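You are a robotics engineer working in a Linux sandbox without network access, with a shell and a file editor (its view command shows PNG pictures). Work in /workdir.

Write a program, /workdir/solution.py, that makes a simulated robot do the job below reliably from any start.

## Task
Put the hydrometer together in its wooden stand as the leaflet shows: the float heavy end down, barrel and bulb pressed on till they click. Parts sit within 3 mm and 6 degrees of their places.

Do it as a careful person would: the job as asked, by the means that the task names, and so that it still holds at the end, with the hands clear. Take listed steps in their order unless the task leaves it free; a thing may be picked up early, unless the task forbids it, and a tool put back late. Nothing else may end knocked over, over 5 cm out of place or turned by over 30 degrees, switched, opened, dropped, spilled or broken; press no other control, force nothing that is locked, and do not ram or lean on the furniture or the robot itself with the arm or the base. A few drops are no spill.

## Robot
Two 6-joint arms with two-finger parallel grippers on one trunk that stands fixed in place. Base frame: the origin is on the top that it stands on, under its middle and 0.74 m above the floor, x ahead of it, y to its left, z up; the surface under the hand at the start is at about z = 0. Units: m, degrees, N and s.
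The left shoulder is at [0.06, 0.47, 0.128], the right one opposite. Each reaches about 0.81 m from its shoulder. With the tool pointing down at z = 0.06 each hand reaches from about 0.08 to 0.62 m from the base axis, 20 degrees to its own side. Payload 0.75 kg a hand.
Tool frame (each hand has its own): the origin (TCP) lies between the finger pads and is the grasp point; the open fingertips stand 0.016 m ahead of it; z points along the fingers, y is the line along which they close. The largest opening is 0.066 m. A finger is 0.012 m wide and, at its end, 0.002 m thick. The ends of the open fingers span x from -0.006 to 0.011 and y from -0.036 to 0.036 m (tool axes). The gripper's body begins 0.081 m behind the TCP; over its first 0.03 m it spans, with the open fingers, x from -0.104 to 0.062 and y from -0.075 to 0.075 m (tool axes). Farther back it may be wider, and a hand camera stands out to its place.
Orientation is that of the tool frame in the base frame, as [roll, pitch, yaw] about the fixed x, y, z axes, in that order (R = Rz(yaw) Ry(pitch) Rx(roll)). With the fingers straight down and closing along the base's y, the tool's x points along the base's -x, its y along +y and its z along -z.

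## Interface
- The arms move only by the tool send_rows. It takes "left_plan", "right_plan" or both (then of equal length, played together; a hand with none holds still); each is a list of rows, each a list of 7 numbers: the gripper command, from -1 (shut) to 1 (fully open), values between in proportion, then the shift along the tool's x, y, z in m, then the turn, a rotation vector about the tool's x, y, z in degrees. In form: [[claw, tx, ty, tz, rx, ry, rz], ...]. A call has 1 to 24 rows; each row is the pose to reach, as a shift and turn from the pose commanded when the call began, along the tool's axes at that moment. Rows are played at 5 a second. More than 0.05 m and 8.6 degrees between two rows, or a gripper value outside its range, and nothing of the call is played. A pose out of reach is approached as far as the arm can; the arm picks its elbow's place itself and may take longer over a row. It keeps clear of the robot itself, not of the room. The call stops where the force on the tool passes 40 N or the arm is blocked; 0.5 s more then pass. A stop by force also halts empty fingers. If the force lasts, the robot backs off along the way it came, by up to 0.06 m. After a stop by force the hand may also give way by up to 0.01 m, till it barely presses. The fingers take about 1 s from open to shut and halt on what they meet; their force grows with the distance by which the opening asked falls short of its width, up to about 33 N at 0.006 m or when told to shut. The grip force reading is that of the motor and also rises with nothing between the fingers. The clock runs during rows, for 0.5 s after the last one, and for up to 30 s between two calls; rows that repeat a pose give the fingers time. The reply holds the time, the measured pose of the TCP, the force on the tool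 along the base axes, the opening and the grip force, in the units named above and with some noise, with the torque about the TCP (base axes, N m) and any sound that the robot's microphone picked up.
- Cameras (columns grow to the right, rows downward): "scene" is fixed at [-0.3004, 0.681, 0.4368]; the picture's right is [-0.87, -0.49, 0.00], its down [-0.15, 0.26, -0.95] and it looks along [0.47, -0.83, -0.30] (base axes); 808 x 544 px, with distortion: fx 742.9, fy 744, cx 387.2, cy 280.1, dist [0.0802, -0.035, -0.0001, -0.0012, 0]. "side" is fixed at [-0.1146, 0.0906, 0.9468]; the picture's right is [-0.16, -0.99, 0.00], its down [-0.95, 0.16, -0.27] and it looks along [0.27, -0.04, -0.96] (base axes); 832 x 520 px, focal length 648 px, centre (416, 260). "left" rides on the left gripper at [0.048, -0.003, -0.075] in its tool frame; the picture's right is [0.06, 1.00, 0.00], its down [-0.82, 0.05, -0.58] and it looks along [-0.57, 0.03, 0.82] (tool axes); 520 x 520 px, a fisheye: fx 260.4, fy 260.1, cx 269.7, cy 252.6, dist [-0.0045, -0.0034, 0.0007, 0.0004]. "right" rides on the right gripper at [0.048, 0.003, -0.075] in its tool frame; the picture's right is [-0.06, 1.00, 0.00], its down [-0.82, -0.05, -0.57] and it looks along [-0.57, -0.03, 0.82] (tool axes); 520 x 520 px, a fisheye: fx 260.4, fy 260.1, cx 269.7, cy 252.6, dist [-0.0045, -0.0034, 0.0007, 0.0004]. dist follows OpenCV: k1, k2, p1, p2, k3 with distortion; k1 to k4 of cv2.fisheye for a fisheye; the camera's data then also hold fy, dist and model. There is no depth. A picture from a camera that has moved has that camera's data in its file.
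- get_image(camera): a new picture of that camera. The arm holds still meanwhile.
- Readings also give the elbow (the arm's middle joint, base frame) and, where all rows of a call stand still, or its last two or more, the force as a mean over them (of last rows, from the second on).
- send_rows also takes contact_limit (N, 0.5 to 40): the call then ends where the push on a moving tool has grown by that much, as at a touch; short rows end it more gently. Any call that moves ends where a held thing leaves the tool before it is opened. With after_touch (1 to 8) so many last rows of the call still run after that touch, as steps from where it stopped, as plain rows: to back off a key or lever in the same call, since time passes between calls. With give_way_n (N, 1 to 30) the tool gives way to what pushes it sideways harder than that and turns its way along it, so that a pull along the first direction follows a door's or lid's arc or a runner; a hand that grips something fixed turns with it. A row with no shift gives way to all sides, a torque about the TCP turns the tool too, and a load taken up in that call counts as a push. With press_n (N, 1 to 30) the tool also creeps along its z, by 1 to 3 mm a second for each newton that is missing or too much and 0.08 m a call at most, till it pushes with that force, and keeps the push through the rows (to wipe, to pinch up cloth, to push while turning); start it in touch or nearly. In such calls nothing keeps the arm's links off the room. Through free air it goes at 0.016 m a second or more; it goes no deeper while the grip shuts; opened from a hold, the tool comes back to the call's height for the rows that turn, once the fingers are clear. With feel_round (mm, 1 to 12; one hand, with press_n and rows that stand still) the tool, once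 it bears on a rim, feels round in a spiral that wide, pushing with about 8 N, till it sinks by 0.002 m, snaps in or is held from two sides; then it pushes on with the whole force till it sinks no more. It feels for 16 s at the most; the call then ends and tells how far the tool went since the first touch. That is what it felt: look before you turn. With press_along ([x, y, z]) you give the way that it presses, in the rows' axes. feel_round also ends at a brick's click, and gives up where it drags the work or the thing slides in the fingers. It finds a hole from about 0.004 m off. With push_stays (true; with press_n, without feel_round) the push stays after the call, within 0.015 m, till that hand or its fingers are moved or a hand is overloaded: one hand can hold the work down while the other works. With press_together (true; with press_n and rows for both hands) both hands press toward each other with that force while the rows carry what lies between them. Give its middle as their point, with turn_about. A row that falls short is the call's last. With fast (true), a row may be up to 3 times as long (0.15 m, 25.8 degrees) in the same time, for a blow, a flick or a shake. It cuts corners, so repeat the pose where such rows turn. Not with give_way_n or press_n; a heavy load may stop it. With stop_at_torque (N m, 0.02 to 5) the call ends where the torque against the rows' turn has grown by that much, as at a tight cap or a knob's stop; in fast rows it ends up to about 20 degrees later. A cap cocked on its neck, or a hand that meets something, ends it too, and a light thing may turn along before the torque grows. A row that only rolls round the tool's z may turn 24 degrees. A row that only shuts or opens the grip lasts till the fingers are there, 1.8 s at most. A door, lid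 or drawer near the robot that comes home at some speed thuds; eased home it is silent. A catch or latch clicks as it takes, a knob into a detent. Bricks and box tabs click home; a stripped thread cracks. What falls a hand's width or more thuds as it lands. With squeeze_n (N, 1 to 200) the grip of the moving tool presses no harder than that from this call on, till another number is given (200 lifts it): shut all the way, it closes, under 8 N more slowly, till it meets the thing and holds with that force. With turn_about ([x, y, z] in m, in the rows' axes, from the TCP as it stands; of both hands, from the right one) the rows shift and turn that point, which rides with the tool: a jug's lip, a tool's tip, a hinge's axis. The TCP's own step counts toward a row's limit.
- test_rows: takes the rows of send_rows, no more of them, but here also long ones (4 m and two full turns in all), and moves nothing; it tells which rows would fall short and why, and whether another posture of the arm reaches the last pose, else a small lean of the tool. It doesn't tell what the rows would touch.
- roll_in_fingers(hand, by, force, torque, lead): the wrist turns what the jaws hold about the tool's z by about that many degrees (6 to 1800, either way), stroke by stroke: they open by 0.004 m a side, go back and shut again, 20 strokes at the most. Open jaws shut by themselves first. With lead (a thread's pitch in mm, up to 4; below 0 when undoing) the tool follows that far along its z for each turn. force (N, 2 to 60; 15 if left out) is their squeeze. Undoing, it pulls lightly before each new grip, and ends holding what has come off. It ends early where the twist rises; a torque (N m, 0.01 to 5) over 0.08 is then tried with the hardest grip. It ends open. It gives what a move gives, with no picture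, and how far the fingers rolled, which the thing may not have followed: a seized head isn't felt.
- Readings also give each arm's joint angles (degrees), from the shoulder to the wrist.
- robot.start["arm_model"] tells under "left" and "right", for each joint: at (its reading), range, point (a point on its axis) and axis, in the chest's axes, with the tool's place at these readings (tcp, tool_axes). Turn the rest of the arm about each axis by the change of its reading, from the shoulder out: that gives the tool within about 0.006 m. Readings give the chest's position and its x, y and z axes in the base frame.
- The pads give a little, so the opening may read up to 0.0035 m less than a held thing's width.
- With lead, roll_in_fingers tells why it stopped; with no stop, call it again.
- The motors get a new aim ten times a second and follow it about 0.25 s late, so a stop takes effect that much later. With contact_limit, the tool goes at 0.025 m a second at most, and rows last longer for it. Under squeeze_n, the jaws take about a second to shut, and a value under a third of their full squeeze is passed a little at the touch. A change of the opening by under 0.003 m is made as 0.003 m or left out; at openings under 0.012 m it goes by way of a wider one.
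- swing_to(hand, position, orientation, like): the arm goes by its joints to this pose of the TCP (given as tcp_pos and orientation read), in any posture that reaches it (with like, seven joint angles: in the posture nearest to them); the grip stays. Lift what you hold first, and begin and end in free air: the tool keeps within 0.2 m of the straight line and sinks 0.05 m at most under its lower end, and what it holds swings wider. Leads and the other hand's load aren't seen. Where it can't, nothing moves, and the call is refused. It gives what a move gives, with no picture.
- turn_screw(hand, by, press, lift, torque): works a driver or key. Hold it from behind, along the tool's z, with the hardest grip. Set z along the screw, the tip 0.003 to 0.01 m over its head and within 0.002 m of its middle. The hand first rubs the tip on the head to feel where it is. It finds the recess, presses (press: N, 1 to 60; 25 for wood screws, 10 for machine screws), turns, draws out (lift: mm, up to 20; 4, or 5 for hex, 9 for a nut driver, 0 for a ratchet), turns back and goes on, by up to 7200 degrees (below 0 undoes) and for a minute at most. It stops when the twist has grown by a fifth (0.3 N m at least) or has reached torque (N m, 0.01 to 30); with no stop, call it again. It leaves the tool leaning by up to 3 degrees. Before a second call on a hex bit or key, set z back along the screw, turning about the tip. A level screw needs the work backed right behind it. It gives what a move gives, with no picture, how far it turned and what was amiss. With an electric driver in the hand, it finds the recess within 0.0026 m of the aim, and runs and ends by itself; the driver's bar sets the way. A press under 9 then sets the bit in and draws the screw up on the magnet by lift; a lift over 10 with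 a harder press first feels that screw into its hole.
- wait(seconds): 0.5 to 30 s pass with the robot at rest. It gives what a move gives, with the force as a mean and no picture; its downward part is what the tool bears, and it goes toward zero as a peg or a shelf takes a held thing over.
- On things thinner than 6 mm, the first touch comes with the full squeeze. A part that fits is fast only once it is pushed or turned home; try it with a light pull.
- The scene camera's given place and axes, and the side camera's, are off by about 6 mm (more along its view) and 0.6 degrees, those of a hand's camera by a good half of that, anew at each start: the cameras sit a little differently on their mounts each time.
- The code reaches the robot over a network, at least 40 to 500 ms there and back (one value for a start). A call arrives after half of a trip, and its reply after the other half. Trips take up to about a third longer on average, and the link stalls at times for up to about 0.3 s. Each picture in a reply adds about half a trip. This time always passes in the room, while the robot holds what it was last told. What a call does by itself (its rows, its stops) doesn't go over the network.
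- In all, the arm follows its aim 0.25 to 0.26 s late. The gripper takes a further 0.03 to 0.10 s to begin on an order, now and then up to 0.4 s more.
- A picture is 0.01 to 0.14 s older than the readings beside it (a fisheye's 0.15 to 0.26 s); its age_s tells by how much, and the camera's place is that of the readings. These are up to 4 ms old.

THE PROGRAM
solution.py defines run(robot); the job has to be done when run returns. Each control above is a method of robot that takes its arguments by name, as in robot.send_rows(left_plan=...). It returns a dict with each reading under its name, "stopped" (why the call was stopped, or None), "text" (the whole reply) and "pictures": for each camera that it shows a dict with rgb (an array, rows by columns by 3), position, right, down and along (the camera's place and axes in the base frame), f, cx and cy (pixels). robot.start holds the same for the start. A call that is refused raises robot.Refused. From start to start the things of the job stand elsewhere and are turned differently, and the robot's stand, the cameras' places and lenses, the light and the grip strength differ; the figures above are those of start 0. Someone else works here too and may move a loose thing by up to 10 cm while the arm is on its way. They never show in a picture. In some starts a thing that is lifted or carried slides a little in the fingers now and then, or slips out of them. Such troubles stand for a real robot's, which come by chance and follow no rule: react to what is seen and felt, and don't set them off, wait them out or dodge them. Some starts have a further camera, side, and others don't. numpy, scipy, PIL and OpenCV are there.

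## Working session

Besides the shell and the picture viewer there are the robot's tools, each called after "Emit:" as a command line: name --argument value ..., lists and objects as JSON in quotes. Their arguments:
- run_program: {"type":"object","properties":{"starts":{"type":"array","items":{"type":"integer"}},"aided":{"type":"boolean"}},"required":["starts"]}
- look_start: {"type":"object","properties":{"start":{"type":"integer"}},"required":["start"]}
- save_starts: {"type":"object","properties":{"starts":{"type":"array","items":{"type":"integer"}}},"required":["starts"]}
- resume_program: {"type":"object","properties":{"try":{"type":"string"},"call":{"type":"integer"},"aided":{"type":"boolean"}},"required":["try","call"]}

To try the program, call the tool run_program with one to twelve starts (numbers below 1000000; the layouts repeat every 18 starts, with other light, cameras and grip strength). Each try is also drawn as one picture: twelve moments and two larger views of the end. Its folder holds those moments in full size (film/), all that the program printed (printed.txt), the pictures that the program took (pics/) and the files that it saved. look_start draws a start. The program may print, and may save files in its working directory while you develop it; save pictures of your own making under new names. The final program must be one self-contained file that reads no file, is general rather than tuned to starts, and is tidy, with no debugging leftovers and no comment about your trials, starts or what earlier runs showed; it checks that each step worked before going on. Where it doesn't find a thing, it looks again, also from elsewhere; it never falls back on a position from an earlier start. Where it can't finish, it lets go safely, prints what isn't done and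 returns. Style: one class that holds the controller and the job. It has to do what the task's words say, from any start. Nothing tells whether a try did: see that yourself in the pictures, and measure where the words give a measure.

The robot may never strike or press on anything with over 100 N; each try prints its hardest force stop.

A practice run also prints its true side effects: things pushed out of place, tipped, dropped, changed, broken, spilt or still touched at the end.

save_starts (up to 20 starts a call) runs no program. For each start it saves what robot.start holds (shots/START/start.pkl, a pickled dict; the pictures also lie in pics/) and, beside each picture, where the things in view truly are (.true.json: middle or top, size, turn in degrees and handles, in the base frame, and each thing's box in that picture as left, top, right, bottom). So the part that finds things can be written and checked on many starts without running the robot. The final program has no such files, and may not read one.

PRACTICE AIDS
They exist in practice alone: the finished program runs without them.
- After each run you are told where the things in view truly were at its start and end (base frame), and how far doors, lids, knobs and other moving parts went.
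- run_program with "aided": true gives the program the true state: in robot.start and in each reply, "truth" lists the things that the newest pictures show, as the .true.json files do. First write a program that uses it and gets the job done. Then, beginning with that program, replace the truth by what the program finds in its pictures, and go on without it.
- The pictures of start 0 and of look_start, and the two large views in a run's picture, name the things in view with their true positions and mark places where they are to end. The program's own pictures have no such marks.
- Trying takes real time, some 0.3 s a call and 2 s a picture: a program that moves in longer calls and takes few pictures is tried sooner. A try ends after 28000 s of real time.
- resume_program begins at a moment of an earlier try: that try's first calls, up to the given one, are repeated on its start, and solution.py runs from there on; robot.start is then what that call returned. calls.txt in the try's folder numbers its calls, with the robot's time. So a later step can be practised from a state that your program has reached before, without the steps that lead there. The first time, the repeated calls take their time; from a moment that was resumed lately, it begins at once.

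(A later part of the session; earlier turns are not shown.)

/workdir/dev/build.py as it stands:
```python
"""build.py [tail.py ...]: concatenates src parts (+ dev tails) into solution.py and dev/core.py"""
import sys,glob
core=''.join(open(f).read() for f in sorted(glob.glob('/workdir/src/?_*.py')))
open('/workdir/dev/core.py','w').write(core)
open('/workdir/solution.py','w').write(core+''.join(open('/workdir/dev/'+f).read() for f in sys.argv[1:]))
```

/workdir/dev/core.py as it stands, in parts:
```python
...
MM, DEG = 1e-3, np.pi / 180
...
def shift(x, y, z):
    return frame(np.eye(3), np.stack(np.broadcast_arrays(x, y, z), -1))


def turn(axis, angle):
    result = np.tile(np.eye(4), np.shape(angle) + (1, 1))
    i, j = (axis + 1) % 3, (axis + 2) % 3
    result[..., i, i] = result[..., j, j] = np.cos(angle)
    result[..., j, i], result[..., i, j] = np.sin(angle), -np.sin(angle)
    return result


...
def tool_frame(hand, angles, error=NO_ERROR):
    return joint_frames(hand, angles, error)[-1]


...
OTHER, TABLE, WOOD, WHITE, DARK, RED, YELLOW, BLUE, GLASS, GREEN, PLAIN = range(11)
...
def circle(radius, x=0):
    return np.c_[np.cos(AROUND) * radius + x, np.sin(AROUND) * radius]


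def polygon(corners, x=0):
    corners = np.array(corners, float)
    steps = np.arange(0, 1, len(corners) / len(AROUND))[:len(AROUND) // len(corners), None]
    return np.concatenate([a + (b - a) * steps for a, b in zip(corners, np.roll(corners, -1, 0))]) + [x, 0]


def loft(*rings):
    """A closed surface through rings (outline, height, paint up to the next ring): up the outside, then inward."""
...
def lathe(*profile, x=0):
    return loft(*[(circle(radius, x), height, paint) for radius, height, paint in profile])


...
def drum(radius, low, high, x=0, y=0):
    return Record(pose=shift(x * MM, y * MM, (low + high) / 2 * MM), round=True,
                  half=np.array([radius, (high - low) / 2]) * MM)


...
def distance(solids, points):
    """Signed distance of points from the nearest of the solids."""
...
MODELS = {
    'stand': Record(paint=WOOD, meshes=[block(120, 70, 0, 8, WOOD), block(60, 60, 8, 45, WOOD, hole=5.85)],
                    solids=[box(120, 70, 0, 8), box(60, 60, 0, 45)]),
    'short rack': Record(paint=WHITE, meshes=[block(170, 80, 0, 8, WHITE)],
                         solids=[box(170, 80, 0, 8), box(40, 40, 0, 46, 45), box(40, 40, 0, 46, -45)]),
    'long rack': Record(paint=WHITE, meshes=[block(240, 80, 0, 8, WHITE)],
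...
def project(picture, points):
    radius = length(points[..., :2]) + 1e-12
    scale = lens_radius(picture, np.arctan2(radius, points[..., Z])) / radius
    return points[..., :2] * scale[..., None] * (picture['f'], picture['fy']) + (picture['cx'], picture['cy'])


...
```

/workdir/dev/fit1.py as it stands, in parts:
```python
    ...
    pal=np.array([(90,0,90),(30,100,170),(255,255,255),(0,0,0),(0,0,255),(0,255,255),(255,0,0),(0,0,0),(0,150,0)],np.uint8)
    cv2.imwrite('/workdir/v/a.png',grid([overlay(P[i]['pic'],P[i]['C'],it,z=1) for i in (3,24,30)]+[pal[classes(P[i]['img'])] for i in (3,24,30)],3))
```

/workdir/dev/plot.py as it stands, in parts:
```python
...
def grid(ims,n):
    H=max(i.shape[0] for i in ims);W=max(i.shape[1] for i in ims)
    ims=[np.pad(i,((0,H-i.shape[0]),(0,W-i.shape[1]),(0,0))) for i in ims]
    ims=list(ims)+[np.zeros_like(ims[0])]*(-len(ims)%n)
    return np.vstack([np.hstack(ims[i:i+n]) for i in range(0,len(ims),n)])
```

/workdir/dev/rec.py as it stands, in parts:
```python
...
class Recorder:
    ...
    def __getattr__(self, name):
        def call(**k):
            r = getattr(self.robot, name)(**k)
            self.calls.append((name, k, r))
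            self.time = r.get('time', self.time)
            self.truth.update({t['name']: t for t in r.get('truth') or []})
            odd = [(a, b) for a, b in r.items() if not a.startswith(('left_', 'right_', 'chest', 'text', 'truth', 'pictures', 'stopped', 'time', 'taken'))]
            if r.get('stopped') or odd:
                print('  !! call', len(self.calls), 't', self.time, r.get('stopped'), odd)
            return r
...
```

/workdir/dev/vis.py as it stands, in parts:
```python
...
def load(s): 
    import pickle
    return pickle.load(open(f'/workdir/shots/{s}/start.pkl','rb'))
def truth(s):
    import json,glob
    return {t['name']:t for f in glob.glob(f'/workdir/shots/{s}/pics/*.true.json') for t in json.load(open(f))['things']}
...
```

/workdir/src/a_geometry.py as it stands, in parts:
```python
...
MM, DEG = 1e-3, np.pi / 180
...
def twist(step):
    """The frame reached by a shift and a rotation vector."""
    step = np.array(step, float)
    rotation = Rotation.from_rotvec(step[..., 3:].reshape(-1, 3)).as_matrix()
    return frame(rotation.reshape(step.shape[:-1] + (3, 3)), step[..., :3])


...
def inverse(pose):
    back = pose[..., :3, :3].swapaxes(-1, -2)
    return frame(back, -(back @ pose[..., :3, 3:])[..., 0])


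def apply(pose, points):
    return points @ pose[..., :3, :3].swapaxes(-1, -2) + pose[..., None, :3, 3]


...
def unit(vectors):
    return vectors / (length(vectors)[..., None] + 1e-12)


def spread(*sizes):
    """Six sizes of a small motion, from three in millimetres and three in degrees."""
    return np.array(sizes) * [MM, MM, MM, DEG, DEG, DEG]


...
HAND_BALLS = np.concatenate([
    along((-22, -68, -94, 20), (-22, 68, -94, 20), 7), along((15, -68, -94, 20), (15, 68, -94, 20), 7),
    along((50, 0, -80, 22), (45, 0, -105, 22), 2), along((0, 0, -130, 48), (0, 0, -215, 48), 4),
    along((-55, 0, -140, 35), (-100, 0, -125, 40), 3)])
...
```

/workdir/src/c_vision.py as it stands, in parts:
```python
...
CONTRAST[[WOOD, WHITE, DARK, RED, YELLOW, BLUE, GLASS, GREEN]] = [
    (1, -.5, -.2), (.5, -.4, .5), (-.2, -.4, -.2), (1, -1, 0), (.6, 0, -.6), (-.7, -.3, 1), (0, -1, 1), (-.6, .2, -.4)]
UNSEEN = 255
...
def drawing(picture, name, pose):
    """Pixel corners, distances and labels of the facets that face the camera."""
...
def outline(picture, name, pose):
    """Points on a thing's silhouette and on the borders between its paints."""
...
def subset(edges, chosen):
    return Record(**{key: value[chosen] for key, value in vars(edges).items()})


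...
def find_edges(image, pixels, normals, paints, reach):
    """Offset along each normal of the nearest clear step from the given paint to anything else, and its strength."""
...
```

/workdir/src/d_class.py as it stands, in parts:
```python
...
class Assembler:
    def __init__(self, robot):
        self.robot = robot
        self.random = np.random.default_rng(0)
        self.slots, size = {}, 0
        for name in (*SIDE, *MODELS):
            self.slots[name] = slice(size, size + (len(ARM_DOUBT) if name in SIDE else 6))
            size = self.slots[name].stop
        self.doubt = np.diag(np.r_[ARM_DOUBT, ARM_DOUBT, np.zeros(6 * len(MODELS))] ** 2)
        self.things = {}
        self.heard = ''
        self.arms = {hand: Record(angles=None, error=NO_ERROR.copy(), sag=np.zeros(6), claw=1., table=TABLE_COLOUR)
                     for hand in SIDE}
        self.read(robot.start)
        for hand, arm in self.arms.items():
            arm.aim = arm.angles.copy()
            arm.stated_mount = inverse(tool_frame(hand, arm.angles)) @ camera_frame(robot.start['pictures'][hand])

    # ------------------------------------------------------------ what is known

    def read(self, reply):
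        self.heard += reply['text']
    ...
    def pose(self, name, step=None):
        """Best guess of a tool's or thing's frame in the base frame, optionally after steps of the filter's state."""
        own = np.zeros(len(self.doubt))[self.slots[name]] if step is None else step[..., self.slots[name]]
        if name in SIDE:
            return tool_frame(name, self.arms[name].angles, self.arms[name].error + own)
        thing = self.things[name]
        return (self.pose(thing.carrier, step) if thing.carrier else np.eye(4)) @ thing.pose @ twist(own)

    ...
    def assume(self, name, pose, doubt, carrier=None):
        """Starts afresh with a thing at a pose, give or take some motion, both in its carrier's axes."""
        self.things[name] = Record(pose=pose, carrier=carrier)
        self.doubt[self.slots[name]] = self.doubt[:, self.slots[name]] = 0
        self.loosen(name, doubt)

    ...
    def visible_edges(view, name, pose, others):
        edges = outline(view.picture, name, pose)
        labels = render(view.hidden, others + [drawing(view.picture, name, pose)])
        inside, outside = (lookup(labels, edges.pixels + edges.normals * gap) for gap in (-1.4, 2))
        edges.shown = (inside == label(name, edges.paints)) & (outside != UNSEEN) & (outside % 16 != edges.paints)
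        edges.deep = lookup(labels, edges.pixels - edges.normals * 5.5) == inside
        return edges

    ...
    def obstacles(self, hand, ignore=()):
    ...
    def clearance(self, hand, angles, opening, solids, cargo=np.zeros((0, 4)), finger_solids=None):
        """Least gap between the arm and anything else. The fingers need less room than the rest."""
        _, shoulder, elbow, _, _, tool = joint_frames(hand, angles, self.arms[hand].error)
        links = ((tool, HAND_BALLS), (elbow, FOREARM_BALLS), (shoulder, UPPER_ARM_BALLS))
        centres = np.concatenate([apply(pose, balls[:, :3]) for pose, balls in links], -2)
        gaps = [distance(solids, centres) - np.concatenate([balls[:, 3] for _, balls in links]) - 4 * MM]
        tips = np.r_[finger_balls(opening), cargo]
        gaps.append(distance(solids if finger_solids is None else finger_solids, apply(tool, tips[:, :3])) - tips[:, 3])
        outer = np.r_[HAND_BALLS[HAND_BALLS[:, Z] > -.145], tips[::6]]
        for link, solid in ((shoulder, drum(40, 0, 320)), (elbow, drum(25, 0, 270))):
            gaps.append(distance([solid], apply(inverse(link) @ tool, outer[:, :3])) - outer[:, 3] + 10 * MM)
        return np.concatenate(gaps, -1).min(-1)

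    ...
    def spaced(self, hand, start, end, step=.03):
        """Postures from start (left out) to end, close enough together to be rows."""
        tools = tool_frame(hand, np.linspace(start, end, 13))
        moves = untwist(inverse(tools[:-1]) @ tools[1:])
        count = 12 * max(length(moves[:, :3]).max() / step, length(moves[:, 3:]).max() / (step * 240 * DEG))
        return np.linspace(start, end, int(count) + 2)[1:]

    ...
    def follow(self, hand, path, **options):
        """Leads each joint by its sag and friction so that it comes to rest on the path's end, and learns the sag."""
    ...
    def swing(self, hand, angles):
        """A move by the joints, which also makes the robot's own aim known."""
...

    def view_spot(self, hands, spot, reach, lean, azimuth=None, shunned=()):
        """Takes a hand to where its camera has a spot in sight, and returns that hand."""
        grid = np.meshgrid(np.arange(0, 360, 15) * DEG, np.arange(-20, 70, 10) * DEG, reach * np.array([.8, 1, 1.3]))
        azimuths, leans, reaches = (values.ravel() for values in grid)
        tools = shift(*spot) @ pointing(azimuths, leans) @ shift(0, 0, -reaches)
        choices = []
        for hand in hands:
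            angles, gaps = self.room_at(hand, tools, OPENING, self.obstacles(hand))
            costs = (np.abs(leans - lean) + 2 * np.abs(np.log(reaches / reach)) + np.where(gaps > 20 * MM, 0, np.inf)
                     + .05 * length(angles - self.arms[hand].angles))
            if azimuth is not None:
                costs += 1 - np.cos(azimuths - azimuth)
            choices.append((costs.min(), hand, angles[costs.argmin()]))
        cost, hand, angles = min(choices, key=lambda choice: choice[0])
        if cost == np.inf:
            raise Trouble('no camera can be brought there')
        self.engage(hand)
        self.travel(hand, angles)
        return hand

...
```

```bash
cd /workdir; python - <<'E'
s=open('src/d_class.py').read()
a=s.index("        for hand, arm in self.arms.items():\n            tool = tool_frame(hand, arm.angles)\n            self.glide"); b=s.index("    def view_spot")
s=s[:a]+"""        for hand, arm in self.arms.items():
            parking = self.parking(hand)
            for goal in (np.r_[arm.angles[0], parking[1:5], arm.angles[5]], parking):
                self.follow(hand, self.spaced(hand, arm.angles, goal))
            self.swing(hand, parking)

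"""+s[b:]
open('src/d_class.py','w').write(s)
E
python dev/build.py rec.py collect.py; cat > dev/fake.py <<'E'
from core import *
import vis
np.set_printoptions(precision=2, suppress=True, linewidth=200)
TRUE = {'nozzle': 'rubber nozzle', 'collar': 'yellow collar', 'float': 'striped float', 'barrel': 'clear barrel', 'bulb': 'red rubber bulb',
        'leaflet': 'leaflet', 'short rack': 'drying rack', 'long rack': 'long drying rack'}
def true_pose(n,t):
    c = t['centre']; T = shift(c[0], c[1], max(0, t['foot_top_z'][0])) @ turn(Z, t['yaw'] * DEG)
    if n == 'leaflet': T = shift(c[0], c[1], 0) @ turn(Z, t['yaw'] * DEG) @ shift(0, -.0965, 0)
    if n == 'bulb': T = shift(*c) @ turn(Z, t['yaw'] * DEG) @ turn(Y, -78 * DEG) @ shift(0, 0, -.036)
    return T
def layout(s):
    th={}
    for k in (s%18,s%18+18): th.update(vis.truth(k))
    return th
def make(s):
    A=Assembler(Record(start=vis.load(s))); th=layout(s)
    for n,t in TRUE.items():
        if t in th: A.assume(n,true_pose(n,th[t]),np.zeros(6))
    return A
E
cd dev; cat > /tmp/t.py <<'E'
import sys; sys.path.insert(0,'/workdir/dev')
from fake import *
for s in range(36):
    A=make(s); o=[]
    for h,arm in A.arms.items():
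        p=A.parking(h); m=np.r_[arm.angles[0], p[1:5], arm.angles[5]]
        path=np.r_[A.spaced(h,arm.angles,m),A.spaced(h,m,p)]
        g=A.clearance(h,path,.066,A.obstacles(h)); o+=[A.pose(h)[:3,3],arm.angles/DEG//1,'%.3f %.3f'%(g[0],g.min())]; arm.angles=p
    print(s,*o)
print(p/DEG)
E
python /tmp/t.py
```

```text
0 [0.35 0.06 0.22] [-55.  32.  42.   0. 105. -55.] 0.006 0.006 [ 0.31 -0.17  0.26] [50.  7. 74. -1. 99. 50.] 0.009 0.007
1 [0.35 0.07 0.25] [-55.  32.  36.   0. 111. -55.] 0.003 0.003 [ 0.32 -0.16  0.23] [50.  9. 78. -1. 93. 50.] 0.013 0.007
2 [0.32 0.14 0.23] [-52.  12.  73.  -1.  94. -52.] 0.012 0.007 [ 0.34 -0.08  0.22] [ 54.  28.  49.   0. 102.  53.] 0.007 0.007
3 [0.31 0.17 0.27] [-51.   7.  73.   0. 100. -51.] 0.009 0.007 [ 0.32 -0.15  0.23] [51. 11. 75.  0. 93. 50.] 0.012 0.007
4 [0.29 0.01 0.22] [-64.  36.  35.  -1. 109. -64.] 0.004 0.004 [ 0.33 -0.25  0.25] [38. -2. 86. -1. 95. 38.] 0.011 0.007
5 [0.29 0.02 0.26] [-64.  42.  17.  -1. 120. -63.] -0.002 -0.002 [ 0.35 -0.22  0.23] [40.  5. 83.  0. 91. 39.] 0.013 0.007
6 [0.29 0.03 0.26] [-63.  36.  28.   0. 116. -63.] 0.000 0.000 [ 0.28 -0.31  0.34] [ 35. -13.  81.  -1. 111.  35.] 0.005 0.005
7 [0.36 0.21 0.23] [-41.   8.  80.  -1.  92. -41.] 0.013 0.007 [ 0.34 -0.08  0.22] [ 53.  27.  51.   0. 102.  53.] 0.008 0.007
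8 [0.33 0.33 0.31] [-28.  -9.  85.  -1. 104. -28.] 0.007 0.007 [ 0.29 -0.01  0.22] [ 63.  37.  34.   0. 109.  63.] 0.004 0.004
9 [0.34 0.09 0.23] [-54.  25.  54.   0. 101. -54.] 0.008 0.007 [ 0.32 -0.26  0.29] [ 37.  -4.  82.  -1. 101.  37.] 0.008 0.007
10 [0.3  0.19 0.27] [-50.   1.  79.  -1.  99. -50.] 0.009 0.007 [ 0.33 -0.11  0.23] [52. 19. 63. -1. 97. 52.] 0.010 0.007
11 [0.33 0.14 0.23] [-52.  14.  72.  -1.  94. -52.] 0.012 0.007 [ 0.31 -0.17  0.23] [50.  7. 81. -1. 92. 50.] 0.013 0.007
12 [0.33 0.26 0.26] [-39.  -3.  87.   0.  95. -39.] 0.010 0.007 [ 0.35 -0.05  0.22] [ 55.  35.  37.   0. 107.  55.] 0.005 0.005
13 [0.34 0.11 0.23] [-53.  20.  61.  -1.  98. -53.] 0.010 0.007 [ 0.32 -0.16  0.26] [ 50.  10.  70.  -1. 100.  50.] 0.009 0.007
14 [0.35 0.06 0.22] [-55.  32.  43.  -1. 105. -55.] 0.006 0.006 [ 0.33 -0.25  0.26] [38. -2. 84. -1. 96. 38.] 0.010 0.007
15 [0.29 0.02 0.22] [-64.  36.  36.   0. 108. -64.] 0.004 0.004 [ 0.33 -0.26  0.27] [38. -2. 83. -1. 98. 38.] 0.009 0.007
16 [0.4  0.47 0.2 ] [ 0. -4. 99. -1. 85.  0.] 0.016 0.007 [ 0.27 -0.32  0.35] [ 35. -14.  79.  -1. 114.  35.] 0.004 0.004
17 [0.3  0.19 0.29] [-50.   2.  75.   0. 102. -50.] 0.008 0.007 [ 0.34 -0.11  0.23] [52. 20. 61. -1. 98. 52.] 0.010 0.007
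18 [0.35 0.06 0.22] [-55.  32.  43.   0. 105. -55.] 0.006 0.006 [ 0.37 -0.2   0.23] [41.  9. 77.  0. 93. 40.] 0.013 0.007
19 [0.34 0.1  0.23] [-53.  21.  61.   0.  98. -53.] 0.010 0.007 [ 0.32 -0.14  0.23] [51. 12. 74.  0. 94. 50.] 0.012 0.007
20 [0.36 0.21 0.23] [-42.   8.  79.  -1.  92. -41.] 0.013 0.007 [ 0.33 -0.11  0.25] [ 52.  20.  57.   0. 103.  52.] 0.007 0.007
21 [0.31 0.17 0.28] [-51.   7.  69.   0. 103. -50.] 0.007 0.007 [ 0.33 -0.13  0.23] [51. 14. 71.  0. 95. 51.] 0.012 0.007
22 [0.35 0.05 0.22] [-56.  38.  33.  -1. 109. -56.] 0.004 0.004 [ 0.29 -0.2   0.27] [49.  1. 81.  0. 98. 49.] 0.010 0.007
23 [0.29 0.02 0.22] [-64.  34.  39.  -1. 107. -63.] 0.005 0.005 [ 0.27 -0.22  0.31] [ 48.  -4.  77.  -1. 106.  48.] 0.006 0.006
24 [0.4  0.47 0.2 ] [-1. -4. 99.  0. 85. -1.] 0.016 0.007 [ 0.32 -0.35  0.31] [ 24. -12.  86.  -1. 105.  24.] 0.007 0.007
25 [0.35 0.22 0.23] [-41.   5.  83.  -1.  91. -40.] 0.013 0.007 [ 0.33 -0.12  0.23] [52. 18. 66. -1. 96. 52.] 0.011 0.007
26 [0.27 0.23 0.32] [-49.  -4.  76.  -1. 108. -49.] 0.006 0.006 [ 0.29 -0.01  0.22] [ 63.  37.  33.   0. 109.  63.] 0.004 0.004
27 [0.29 0.02 0.22] [-64.  33.  41.   0. 106. -63.] 0.006 0.006 [ 0.36 -0.22  0.23] [40.  6. 81. -1. 92. 40.] 0.013 0.007
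28 [0.3  0.19 0.29] [-50.   3.  72.  -1. 104. -50.] 0.007 0.007 [ 0.34 -0.11  0.25] [ 52.  21.  56.  -1. 102.  52.] 0.007 0.007
29 [0.32 0.15 0.23] [-51.   9.  77.  -1.  93. -51.] 0.013 0.007 [ 0.33 -0.14  0.23] [51. 14. 71.  0. 94. 51.] 0.012 0.007
30 [0.35 0.28 0.23] [-34.  -2.  91.   0.  90. -33.] 0.014 0.007 [ 0.34 -0.08  0.22] [ 54.  28.  50.   0. 102.  53.] 0.008 0.007
31 [0.27 0.1  0.28] [-61.  15.  60.  -1. 105. -60.] 0.006 0.006 [ 0.32 -0.16  0.23] [50.  9. 77.  0. 93. 50.] 0.013 0.007
32 [0.35 0.04 0.22] [-56.  40.  28.   0. 111. -56.] 0.003 0.003 [ 0.29 -0.2   0.31] [ 49.   2.  71.  -1. 106.  49.] 0.006 0.006
33 [0.29 0.01 0.22] [-64.  38.  32.   0. 109. -64.] 0.004 0.004 [ 0.33 -0.34  0.29] [ 26.  -9.  87.  -1. 102.  26.] 0.008 0.007
34 [0.4  0.47 0.28] [ 0. -4. 84. -1. 99.  0.] 0.009 0.007 [ 0.32 -0.34  0.28] [ 26. -12.  92.  -1.  99.  26.] 0.007 0.007
35 [0.31 0.17 0.27] [-51.   8.  71.   0. 101. -51.] 0.008 0.007 [ 0.34 -0.1   0.23] [53. 21. 60. -1. 98. 52.] 0.010 0.007
[  8.43 -14.9   92.08  -0.   102.82   8.43]
```

```bash
cd /workdir; python - <<'E'
s=open('src/d_class.py').read()
s=s.replace("""        outer = np.r_[HAND_BALLS[HAND_BALLS[:, Z] > -.145], tips[::6]]
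        for link, solid in ((shoulder, drum(40, 0, 320)), (elbow, drum(25, 0, 270))):
            gaps.append(distance([solid], apply(inverse(link) @ tool, outer[:, :3])) - outer[:, 3] + 10 * MM)
""","""        outer = np.r_[HAND_BALLS[HAND_BALLS[:, X] != 0], tips[::6]]
        for link, solid in ((shoulder, drum(45, 0, 320)), (elbow, drum(22, 0, 270))):
            own = distance([solid], apply(inverse(link) @ tool, outer[:, :3])) - outer[:, 3]
            gaps.append(np.where(own > 0, np.inf, own))
""")
open('src/d_class.py','w').write(s)
E
python dev/build.py rec.py collect.py; python /tmp/t.py | awk '{print $1,$(NF-1),$NF}' | tr '\n' ';'; python /tmp/t.py | grep -o '\] 0\.[0-9]* [-0-9.]*' | sort -k3 | head -5
```

```text
0 0.069 0.027;1 0.068 0.026;2 0.057 0.024;3 0.068 0.026;4 0.064 0.035;5 0.069 0.035;6 0.040 0.035;7 0.058 0.024;8 0.048 0.017;9 0.061 0.035;10 0.063 0.025;11 0.069 0.027;12 0.050 0.023;13 0.068 0.026;14 0.066 0.035;15 0.065 0.035;16 0.038 0.035;17 0.063 0.025;18 0.064 0.035;19 0.068 0.026;20 0.064 0.025;21 0.067 0.026;22 0.069 0.027;23 0.050 0.028;24 0.037 0.037;25 0.065 0.025;26 0.048 0.017;27 0.066 0.035;28 0.063 0.025;29 0.067 0.026;30 0.057 0.024;31 0.068 0.026;32 0.069 0.027;33 0.044 0.037;34 0.037 0.037;35 0.062 0.024;[ 102.82 8.43];] 0.044 0.017
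] 0.047 0.017
] 0.048 0.017
] 0.048 0.017
] 0.049 0.017
```

Emit:
run_program --starts '[0]' --aided true

```text
start 0: the program ran to its end; ended at 221 s after 138 calls; force stops 0; side effects: none; picture: runs/012_start0/film.png
truly, at the start (base frame, m): rubber nozzle middle [0.102, 0.014, 0.03], turned 128.0 degrees; yellow collar middle [0.048, -0.17, 0.007], turned 114.0 degrees; striped float middle [0.16, -0.135, 0.056], turned -90.0 degrees; clear barrel middle [0.229, 0.239, 0.076], turned -126.0 degrees; red rubber bulb middle [0.261, -0.094, 0.023], turned 74.0 degrees; leaflet middle [0.456, -0.037, 0.133], turned -103.0 degrees; drying rack middle [0.203, 0.203, 0.025], turned -126.0 degrees; long drying rack middle [0.16, -0.22, 0.02], turned -90.0 degrees
truly, at the end (base frame, m): rubber nozzle middle [0.102, 0.014, 0.03], turned 128.0 degrees; yellow collar middle [0.048, -0.17, 0.007], turned 114.0 degrees; striped float middle [0.16, -0.135, 0.056], turned -90.0 degrees; clear barrel middle [0.229, 0.239, 0.076], turned -126.0 degrees; red rubber bulb middle [0.261, -0.094, 0.023], turned 74.0 degrees; leaflet middle [0.456, -0.037, 0.133], turned -103.0 degrees; drying rack middle [0.203, 0.203, 0.025], turned -126.0 degrees; long drying rack middle [0.16, -0.22, 0.02], turned -90.0 degrees
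 -70.0])]
settle [3.84 0.43 0.51 0.67 0.6 ] [ 0.01 -0.05  0.11  0.04  0.05 -0.11] [-0.04 -1.45 -0.2   0.09 -0.13  0.03]
  !! call 118 t 197.7 None [("right joints allow a turn about the tool's z of", [270.0, -70.0])]
  !! call 119 t 199.0 None [("right joints allow a turn about the tool's z of", [270.0, -70.0])]
  !! call 120 t 200.1 None [("right joints allow a turn about the tool's z of", [270.0, -70.0])]
  !! call 121 t 201.3 None [("right joints allow a turn about the tool's z of", [270.0, -70.0])]
  !! call 122 t 202.4 None [("right joints allow a turn about the tool's z of", [270.0, -70.0])]
settle [1.92 0.36 0.4  2.26 1.52] [ 0.03  0.09  0.05 -0.18  0.15 -0.12] [ 0.02 -1.24 -0.55  0.23  0.05  0.3 ]
  !! call 123 t 203.7 None [("right joints allow a turn about the tool's z of", [270.0, -70.0])]
  !! call 124 t 204.9 None [("right joints allow a turn about the tool's z of", [270.0, -70.0])]
  !! call 125 t 206.0 None [("right joints allow a turn about the tool's z of", [270.0, -70.0])]
  !! call 126 t 207.2 None [("right joints allow a turn about the tool's z of", [270.0, -70.0])]
  !! call 127 t 208.4 None [("right joints allow a turn about the tool's z of", [270.0, -70.0])]
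settle [3.39 1.08 1.79 2.94 2.05] [-0.02  0.08  0.3   0.2  -0.37 -0.24] [-0.13 -1.31  0.04  0.29 -0.17 -0.33]
  !! call 128 t 209.6 None [("right joints allow a turn about the tool's z of", [270.0, -70.0])]
  !! call 129 t 210.7 None [("right joints allow a turn about the tool's z of", [270.0, -70.0])]
  !! call 130 t 211.9 None [("right joints allow a turn about the tool's z of", [270.0, -70.0])]
  !! call 131 t 213.0 None [("right joints allow a turn about the tool's z of", [270.0, -70.0])]
  !! call 132 t 214.2 None [("right joints allow a turn about the tool's z of", [270.0, -70.0])]
settle [2.18 0.65 0.67 0.95 0.83] [-0.02  0.09  0.    0.03 -0.04  0.09] [-0.04 -1.16 -0.18  0.28 -0.06  0.02]
  !! call 133 t 215.6 None [("right joints allow a turn about the tool's z of", [270.0, -70.0])]
  !! call 134 t 216.8 None [("right joints allow a turn about the tool's z of", [270.0, -70.0])]
  !! call 135 t 218.0 None [("right joints allow a turn about the tool's z of", [270.0, -70.0])]
  !! call 136 t 219.1 None [("right joints allow a turn about the tool's z of", [270.0, -70.0])]
  !! call 137 t 220.3 None [("right joints allow a turn about the tool's z of", [270.0, -70.0])]
settle [4.08 1.88 1.25 0.56 1.66] [ 0.08 -0.08 -0.18 -0.09  0.29  0.25] [-0.01 -1.5  -0.18  0.44 -0.04 -0.12]
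```

```bash
cd /workdir; sed -i "s/if not a.startswith((/if 'allow a turn' not in a and not a.startswith((/" dev/rec.py; grep -v 'allow a turn' runs/012_start0/printed.txt; cd dev; cat > /tmp/t.py <<'E'
import sys; sys.path.insert(0,'/workdir/dev')
from fake import *; import pickle; from plot import grid
V=pickle.load(open('/workdir/runs/012_start0/rec.pkl','rb'))['views']
g=lambda a:(255*(a[:,:,::-1]/255.)**.7).astype(np.uint8)
ims=[cv2.resize(g(v['picture']['rgb'])[:300,110:410],None,fx=.87,fy=.87,interpolation=cv2.INTER_AREA) for v in V]
for i,im in enumerate(ims): cv2.putText(im,str(i),(3,15),0,.6,(0,255,255),2)
cv2.imwrite('/workdir/v/a.png',grid(ims,6))
E
python /tmp/t.py
```

```text
0 far left 18.4 {'stand': True, 'short rack': True, 'long rack': True} [ 0.25 -0.13 -0.12  0.56  1.9   2.73] 0.3
1 far left 22.8 {'stand': True, 'short rack': True, 'long rack': True} [ 0.08 -0.13 -0.08  0.37  1.98  2.53] 0.2
2 far left 26.9 {'stand': True, 'short rack': True, 'long rack': True} [ 0.04 -0.15 -0.07  0.36  1.93  2.51] 0.2
3 nozzle left 34.8 {'stand': True, 'short rack': True, 'long rack': True} [ 0.02  0.06 -0.43  0.26  2.05  2.44] 0.2
4 nozzle left 38.1 {'stand': True, 'short rack': None, 'long rack': True} [-0.04  0.02 -0.32  0.23  2.02  2.39] 0.1
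5 nozzle left 39.8 {'stand': True, 'short rack': None, 'long rack': True} [-0.07  0.02 -0.33  0.22  2.03  2.35] 0.1
6 nozzle left 43.6 {'stand': True, 'short rack': True, 'long rack': True} [-0.03  0.03 -0.33  0.22  2.05  2.4 ] 0.1
7 barrel left 49.1 {'stand': True, 'short rack': True, 'long rack': True} [-0.07 -0.52  0.14  0.33  1.97  2.38] 0.2
8 barrel left 52.1 {'stand': True, 'short rack': True, 'long rack': True} [-0.05 -0.52  0.15  0.31  1.96  2.38] 0.1
9 barrel left 56.6 {'stand': True, 'short rack': True, 'long rack': True} [-0.   -0.5   0.26  0.3   1.91  2.43] 0.1
10 barrel left 63.6 {'stand': True, 'short rack': True, 'long rack': None} [-0.03 -0.49  0.25  0.33  1.9   2.4 ] 0.1
settle [3.18 2.91 5.74 1.36 1.63] [ 0.    0.01 -0.36  0.29  0.24 -0.44] [-0.04 -1.03 -0.38 -0.33 -0.08  0.07]
settle [3.18 1.13 1.01 0.62 1.65] [-0.06 -0.01 -0.35  0.18  0.13 -0.02] [ 0.02 -1.01 -0.43 -0.29  0.17 -0.07]
settle [2.42 1.29 3.99 1.08 1.3 ] [-0.03  0.11  0.01  0.18  0.03  0.03] [-0.08 -1.26  0.06 -0.29 -0.16 -0.07]
settle [1.88 1.13 2.85 1.91 1.41] [ 0.02  0.11 -0.26 -0.33  0.22  0.05] [-0.08 -1.4  -0.11 -0.21 -0.24 -0.04]
settle [1.9  2.15 1.92 1.42 2.33] [-0.08  0.22 -0.02  0.38  0.17  0.01] [ 0.03 -0.96 -0.58 -0.36  0.09 -0.04]
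11 far right 110.4 {'stand': True, 'short rack': True, 'long rack': True} [-0.38 -0.3  -0.03  1.02 -0.35 -3.  ] 0.2
12 far right 113.9 {'stand': True, 'short rack': True, 'long rack': True} [-0.07 -0.2  -0.14  1.06 -0.57 -2.81] 0.2
13 far right 118.0 {'stand': True, 'short rack': True, 'long rack': True} [-0.13 -0.07 -0.26  1.07 -0.66 -2.88] 0.2
14 nozzle right 125.9 {'stand': True, 'short rack': True, 'long rack': True} [-0.13 -0.05 -0.2   1.07 -0.78 -2.88] 0.2
15 nozzle right 130.3 {'stand': True, 'short rack': True, 'long rack': None} [-0.09 -0.05 -0.08  1.04 -0.87 -2.87] 0.1
16 nozzle right 132.0 {'stand': True, 'short rack': None, 'long rack': None} [-0.07 -0.05 -0.1   1.04 -0.85 -2.86] 0.1
17 nozzle right 137.2 {'stand': True, 'short rack': None, 'long rack': True} [-0.17 -0.17  0.06  1.01 -0.87 -2.97] 0.2
18 collar right 145.2 {'stand': False, 'short rack': None, 'long rack': None} [-0.16 -0.17  0.06  1.01 -0.86 -2.96] 0.1
19 collar right 147.1 {'stand': None, 'short rack': None, 'long rack': True} [-0.19 -0.19  0.13  0.95 -0.87 -3.01] 0.1
20 collar right 148.9 {'stand': False, 'short rack': None, 'long rack': None} [-0.19 -0.2   0.13  0.95 -0.86 -3.  ] 0.1
21 collar right 152.7 {'stand': None, 'short rack': None, 'long rack': True} [-0.17 -0.2   0.14  0.96 -0.86 -2.98] 0.1
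22 float right 156.6 {'stand': True, 'short rack': None, 'long rack': True} [-0.21 -0.13  0.14  0.93 -0.88 -3.02] 0.2
23 float right 159.8 {'stand': True, 'short rack': True, 'long rack': True} [-0.21 -0.16  0.16  0.92 -0.86 -3.03] 0.1
24 float right 162.3 {'stand': True, 'short rack': False, 'long rack': True} [-0.22 -0.15  0.15  0.92 -0.83 -3.03] 0.2
25 float right 167.8 {'stand': None, 'short rack': None, 'long rack': True} [-0.2  -0.12  0.15  0.9  -0.85 -3.01] 0.1
26 bulb right 170.4 {'stand': True, 'short rack': True, 'long rack': True} [-0.23 -0.17  0.12  0.91 -0.83 -3.03] 0.1
27 bulb right 175.3 {'stand': True, 'short rack': True, 'long rack': True} [-0.22 -0.27  0.13  0.91 -0.83 -3.03] 0.2
28 bulb right 180.2 {'stand': True, 'short rack': True, 'long rack': None} [-0.23 -0.27  0.14  0.91 -0.84 -3.04] 0.1
29 bulb right 187.6 {'stand': True, 'short rack': None, 'long rack': True} [-0.23 -0.29  0.13  0.9  -0.84 -3.04] 0.2
settle [3.84 0.43 0.51 0.67 0.6 ] [ 0.01 -0.05  0.11  0.04  0.05 -0.11] [-0.04 -1.45 -0.2   0.09 -0.13  0.03]
settle [1.92 0.36 0.4  2.26 1.52] [ 0.03  0.09  0.05 -0.18  0.15 -0.12] [ 0.02 -1.24 -0.55  0.23  0.05  0.3 ]
settle [3.39 1.08 1.79 2.94 2.05] [-0.02  0.08  0.3   0.2  -0.37 -0.24] [-0.13 -1.31  0.04  0.29 -0.17 -0.33]
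settle [2.18 0.65 0.67 0.95 0.83] [-0.02  0.09  0.    0.03 -0.04  0.09] [-0.04 -1.16 -0.18  0.28 -0.06  0.02]
settle [4.08 1.88 1.25 0.56 1.66] [ 0.08 -0.08 -0.18 -0.09  0.29  0.25] [-0.01 -1.5  -0.18  0.44 -0.04 -0.12]
```

View /workdir/v/a.png

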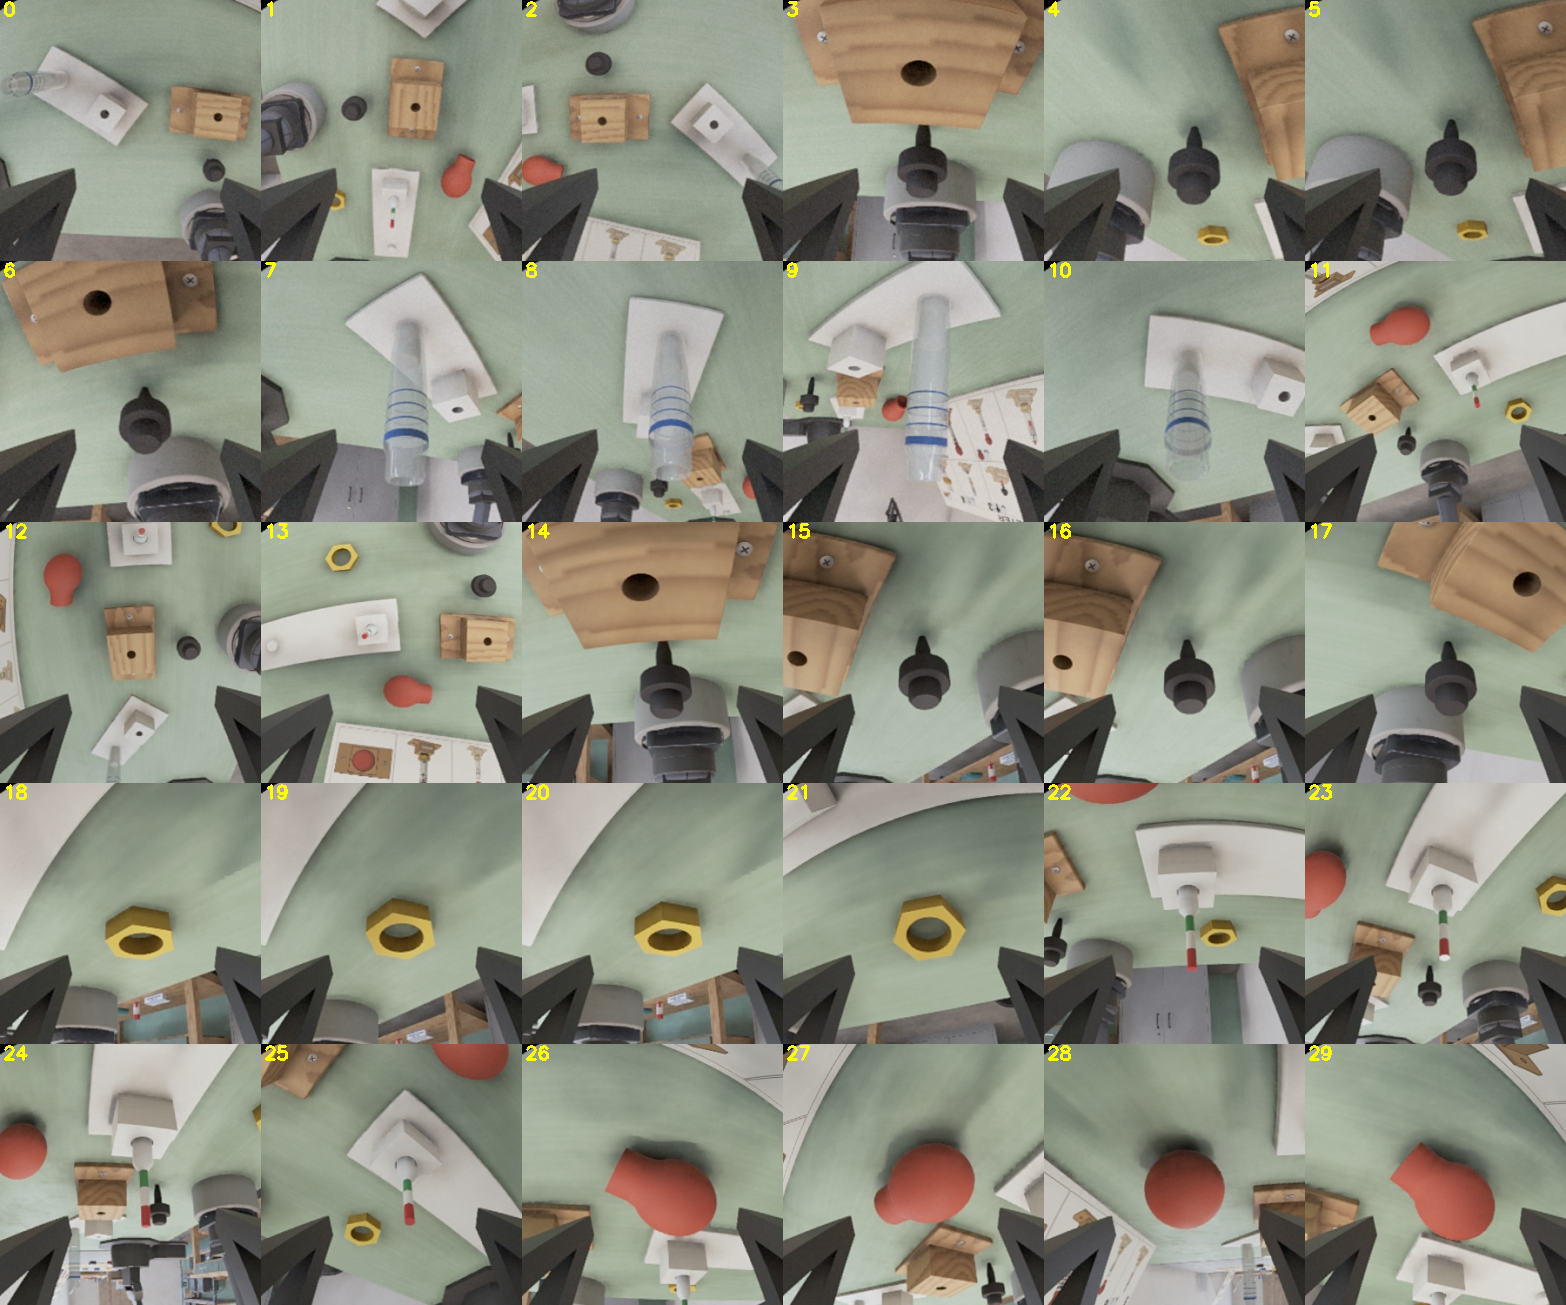

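```bash
cd /workdir/dev; cat > /tmp/t.py <<'E'
import sys; sys.path.insert(0,'/workdir/dev')
from fake import *; import pickle; from plot import grid
V=pickle.load(open('/workdir/runs/012_start0/rec.pkl','rb'))['views']
def merid(v,c,zr,w,k,gam=.6):
    C=v['camera']; d=unit(np.r_[c[:2]-C[:2,3],0]); s=np.cross(d,[0,0,1])
    Zs,Xs=np.meshgrid(np.arange(zr[1],zr[0],-1/k),np.arange(-w,w,1/k),indexing='ij')
    Pw=np.r_[c[:2],0]+Xs[...,None]*s*MM+Zs[...,None]*np.array([0,0,MM])
    u=project(v['picture'],apply(inverse(C),Pw)).astype(np.float32)
    im=cv2.remap((255*(v['picture']['rgb'][:,:,::-1]/255.)**gam).astype(np.uint8),u[...,0],u[...,1],cv2.INTER_CUBIC)
    for z in range(0,zr[1],10):
        y=int((zr[1]-z)*k); cv2.line(im,(0,y),(14,y),(255,0,255)); cv2.putText(im,str(z),(16,y+4),0,.4,(255,0,255))
    for x in range(-20,21,10): cv2.line(im,(int((x+w)*k),0),(int((x+w)*k),12),(255,0,255))
    return im
a=[merid(V[i],np.array([.229,.239]),(0,155),24,6,1) for i in (9,7)]+[merid(V[i],np.array([.16,-.135]),(-40,115),20,6,1) for i in (24,22)]
b=np.vstack([merid(V[i],np.array([.102,.014]),(-8,70),24,6,.5) for i in (14,15)])[:930]
cv2.imwrite('/workdir/v/a.png',np.hstack(a+[b]))
E
python /tmp/t.py
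```

```text
(no output)
```

View /workdir/v/a.png

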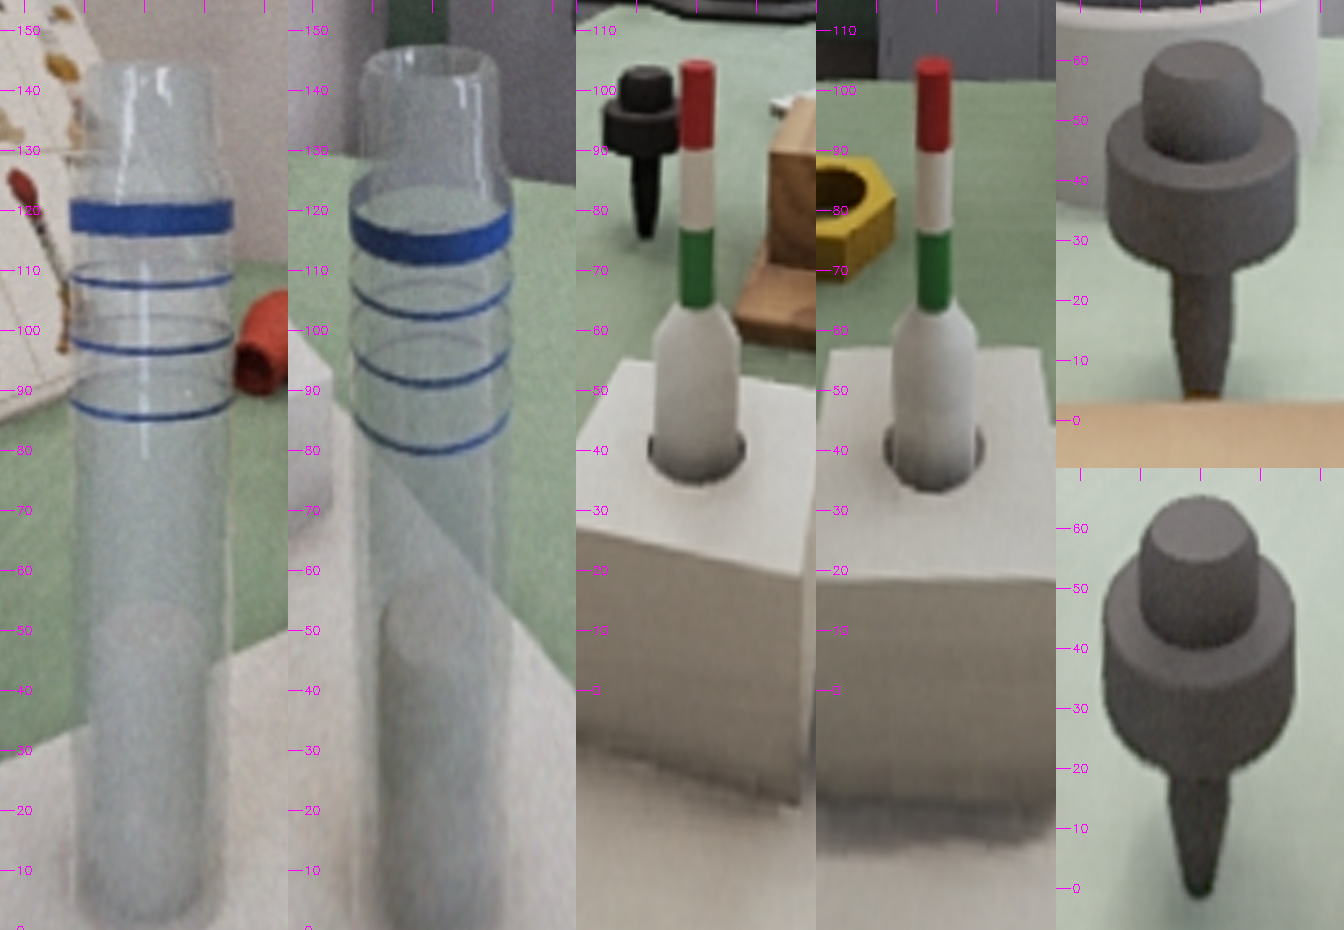

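```bash
cd /workdir; sed -i 's/(-.7, -.3, 1), (0, -1, 1),/(-.7, -.3, 1), (-1, 0, 1),/' src/c_vision.py; python dev/build.py rec.py collect.py; cd dev; cat > prof.py <<'E'
from fake import *; import pickle,sys; from plot import grid
from scipy.optimize import least_squares
from scipy.spatial import cKDTree
V=pickle.load(open('/workdir/runs/012_start0/rec.pkl','rb'))['views']
A=make(0); A.assume('stand',shift(.18,.02,0)@turn(Z,-90*DEG),np.zeros(6))
def bulb(p):
    ball=[(p['r']*np.cos(a),p['c']+p['r']*np.sin(a),RED) for a in np.arange(-30,91,10)*DEG]
    return lathe((0,0,RED),(p['m'],0,RED),(p['n'],p['nz'],RED),(p['s'],p['sz'],RED),*ball)
S=dict(nozzle=(dict(t=2.5,k=18,s=5,f0=33,f=16,f1=45,p=9.75,p1=57,pt=8.5,h=59),lambda p:lathe((0,0,DARK),(p['t'],0,DARK),(p['s'],p['k'],DARK),(p['s'],p['f0'],DARK),(p['f'],p['f0'],DARK),(p['f'],p['f1'],DARK),(p['p'],p['f1'],DARK),(p['p'],p['p1'],DARK),(p['pt'],p['h'],DARK),(0,p['h'],DARK))),
 barrel=(dict(r=13.2,rb=13.4,a=81,b=91,c=101,d=108.3,e=113.5,s0=116,s1=120,n=11,h=135),lambda p:lathe((0,0,GLASS),(p['r'],0,GLASS),*[x for k in 'abc' for x in ((p['rb'],p[k]-.6,BLUE),(p['rb'],p[k]+.6,GLASS))],(p['rb'],p['d'],BLUE),(p['rb'],p['e'],GLASS),(p['r'],p['s0'],GLASS),(p['n'],p['s1'],GLASS),(p['n'],p['h'],GLASS),(0,p['h'],GLASS))),
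 collar=(dict(R=21,r=13.7,h=14),lambda p:loft((circle(p['r']),0,YELLOW),(polygon(circle(p['R'])[::6]),0,YELLOW),(polygon(circle(p['R'])[::6]),p['h'],YELLOW),(circle(p['r']),p['h'],YELLOW),(circle(p['r']),0,YELLOW))),
 float=(dict(r=7,a=50,b=57,s=3,c=69.5,d=82.5,h=95),lambda p:lathe((0,0,PLAIN),(7,4,PLAIN),(p['r'],p['a'],PLAIN),(p['s'],p['b'],GREEN),(p['s'],p['c'],PLAIN),(p['s'],p['d'],RED),(p['s'],p['h'],RED),(0,p['h'],PLAIN))),
 bulb=(dict(r=25,c=47,m=14.5,n=14.5,nz=15,s=18,sz=27),bulb))
ims=[]
for name in sys.argv[1:]:
    p0,mk=S[name]; keys=list(p0); vs=[v for v in V if v['tag']==name]; T0=A.pose(name)
    if name=='bulb': T0=shift(.261,-.094,.023)@turn(Z,90*DEG)@turn(Y,-102*DEG+0)@turn(Y,24*DEG)@shift(0,0,-.04)
    if name=='collar': T0=shift(.048,-.17,0)@turn(Z,114*DEG)
    x=np.r_[list(p0.values()),np.zeros(6+6*len(vs))]; n=len(keys)
    def poses(x):
        MODELS[name].meshes=[mk(dict(zip(keys,x)))]
        T=T0@twist(x[n:n+6]*spread(1,1,1,1,1,1))
        return [inverse(v['camera']@twist(x[n+6+6*i:n+12+6*i]*spread(.3,.3,.3,.1,.1,.1)))@T for i,v in enumerate(vs)]
    for reach in ((14,8) if name in('bulb','collar') else ())+(4,3,2,2):
        E=[]
        for v,T in zip(vs,poses(x)):
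            view=Record(**v); oth=[drawing(v['picture'],o,inverse(v['camera'])@A.pose(o)) for o in A.things if o!=name]
            e=A.visible_edges(view,name,T,oth); e=subset(e,e.shown); d,g=find_edges(v['image'],e.pixels,e.normals,e.paints,reach); k=g>6
            E.append((np.c_[e.pixels+e.normals*d[:,None],e.normals*3,e.paints*50][k],np.sqrt(e.weights[k])))
        def f(x):
            r=[]
            for v,T,(U,w) in zip(vs,poses(x),E):
                e=outline(v['picture'],name,T); i=cKDTree(np.c_[e.pixels,e.normals*3,e.paints*50]).query(U)[1]
                d=((U[:,:2]-e.pixels[i])*e.normals[i]).sum(1); r.append(w*d/(1+(d/(reach*.3))**2)**.25/.5)
            return np.r_[np.concatenate(r),(x[:n]-list(p0.values()))/2,x[n:n+6]/([5,5,5,10,10,10] if name=='bulb' else [2,2,.1,.3,.3,20]),x[n+6:]]
        for _ in range(2):
            r=f(x); J=np.array([(f(x+e)-r)/.02 for e in np.eye(len(x))*.02]).T; x=x-np.linalg.lstsq(J,r,rcond=None)[0]
    T=T0@twist(x[n:n+6]*spread(1,1,1,1,1,1))
    print(name,{k:round(float(a),2) for k,a in zip(keys,x)},T[:3,3]*1000,T[:3,2],'med',np.median(np.abs(r))*.5)
    for v,T in list(zip(vs,poses(x)))[:4]:
        e=outline(v['picture'],name,T); c=(e.pixels.min(0)+e.pixels.max(0))/2; z=3 if name!='barrel' else 1.6
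        im=cv2.resize((255*(v['picture']['rgb'][:,:,::-1]/255.)**.7).astype(np.uint8),None,fx=z,fy=z,interpolation=cv2.INTER_CUBIC)
        for u in e.pixels: cv2.circle(im,tuple(int(a*16) for a in (u+.5)*z-.5),10,(255,0,255),-1,shift=4)
        ims.append(cv2.getRectSubPix(im,(380,380),tuple(np.round(c*z))))
cv2.imwrite('/workdir/v/a.png',grid(ims,4))
E
time python prof.py nozzle barrel collar float bulb
```

```text
nozzle {'t': 2.56, 'k': 14.51, 's': 5.44, 'f0': 34.7, 'f': 15.99, 'f1': 47.07, 'p': 10.08, 'p1': 56.66, 'pt': 8.05, 'h': 59.75} [101.36  14.01   0.06] [0. 0. 1.] med 0.07409674569373371
barrel {'r': 13.36, 'rb': 13.48, 'a': 81.56, 'b': 91.67, 'c': 101.63, 'd': 109.57, 'e': 114.25, 's0': 116.45, 's1': 121.38, 'n': 11.54, 'h': 135.95} [229.53 237.79   8.02] [-0.01  0.01  1.  ] med 0.42583219442515147
collar {'R': 23.41, 'r': 14.4, 'h': 14.32} [  46.08 -170.21    0.05] [-0.  0.  1.] med 0.1324260721405675
float {'r': 7.0, 'a': 50.0, 'b': 57.3, 's': 2.83, 'c': 70.04, 'd': 83.35, 'h': 96.42} [ 160.1  -135.72    8.01] [0. 0. 1.] med 0.04964782603112346
bulb {'r': 24.85, 'c': 45.87, 'm': 15.37, 'n': 15.61, 'nz': 17.63, 's': 23.35, 'sz': 32.31} [271.46 -60.86  16.87] [-0.26 -0.94  0.21] med 0.19501379607019004
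real	0m11.188s
user	0m15.757s
sys	0m0.272s
```

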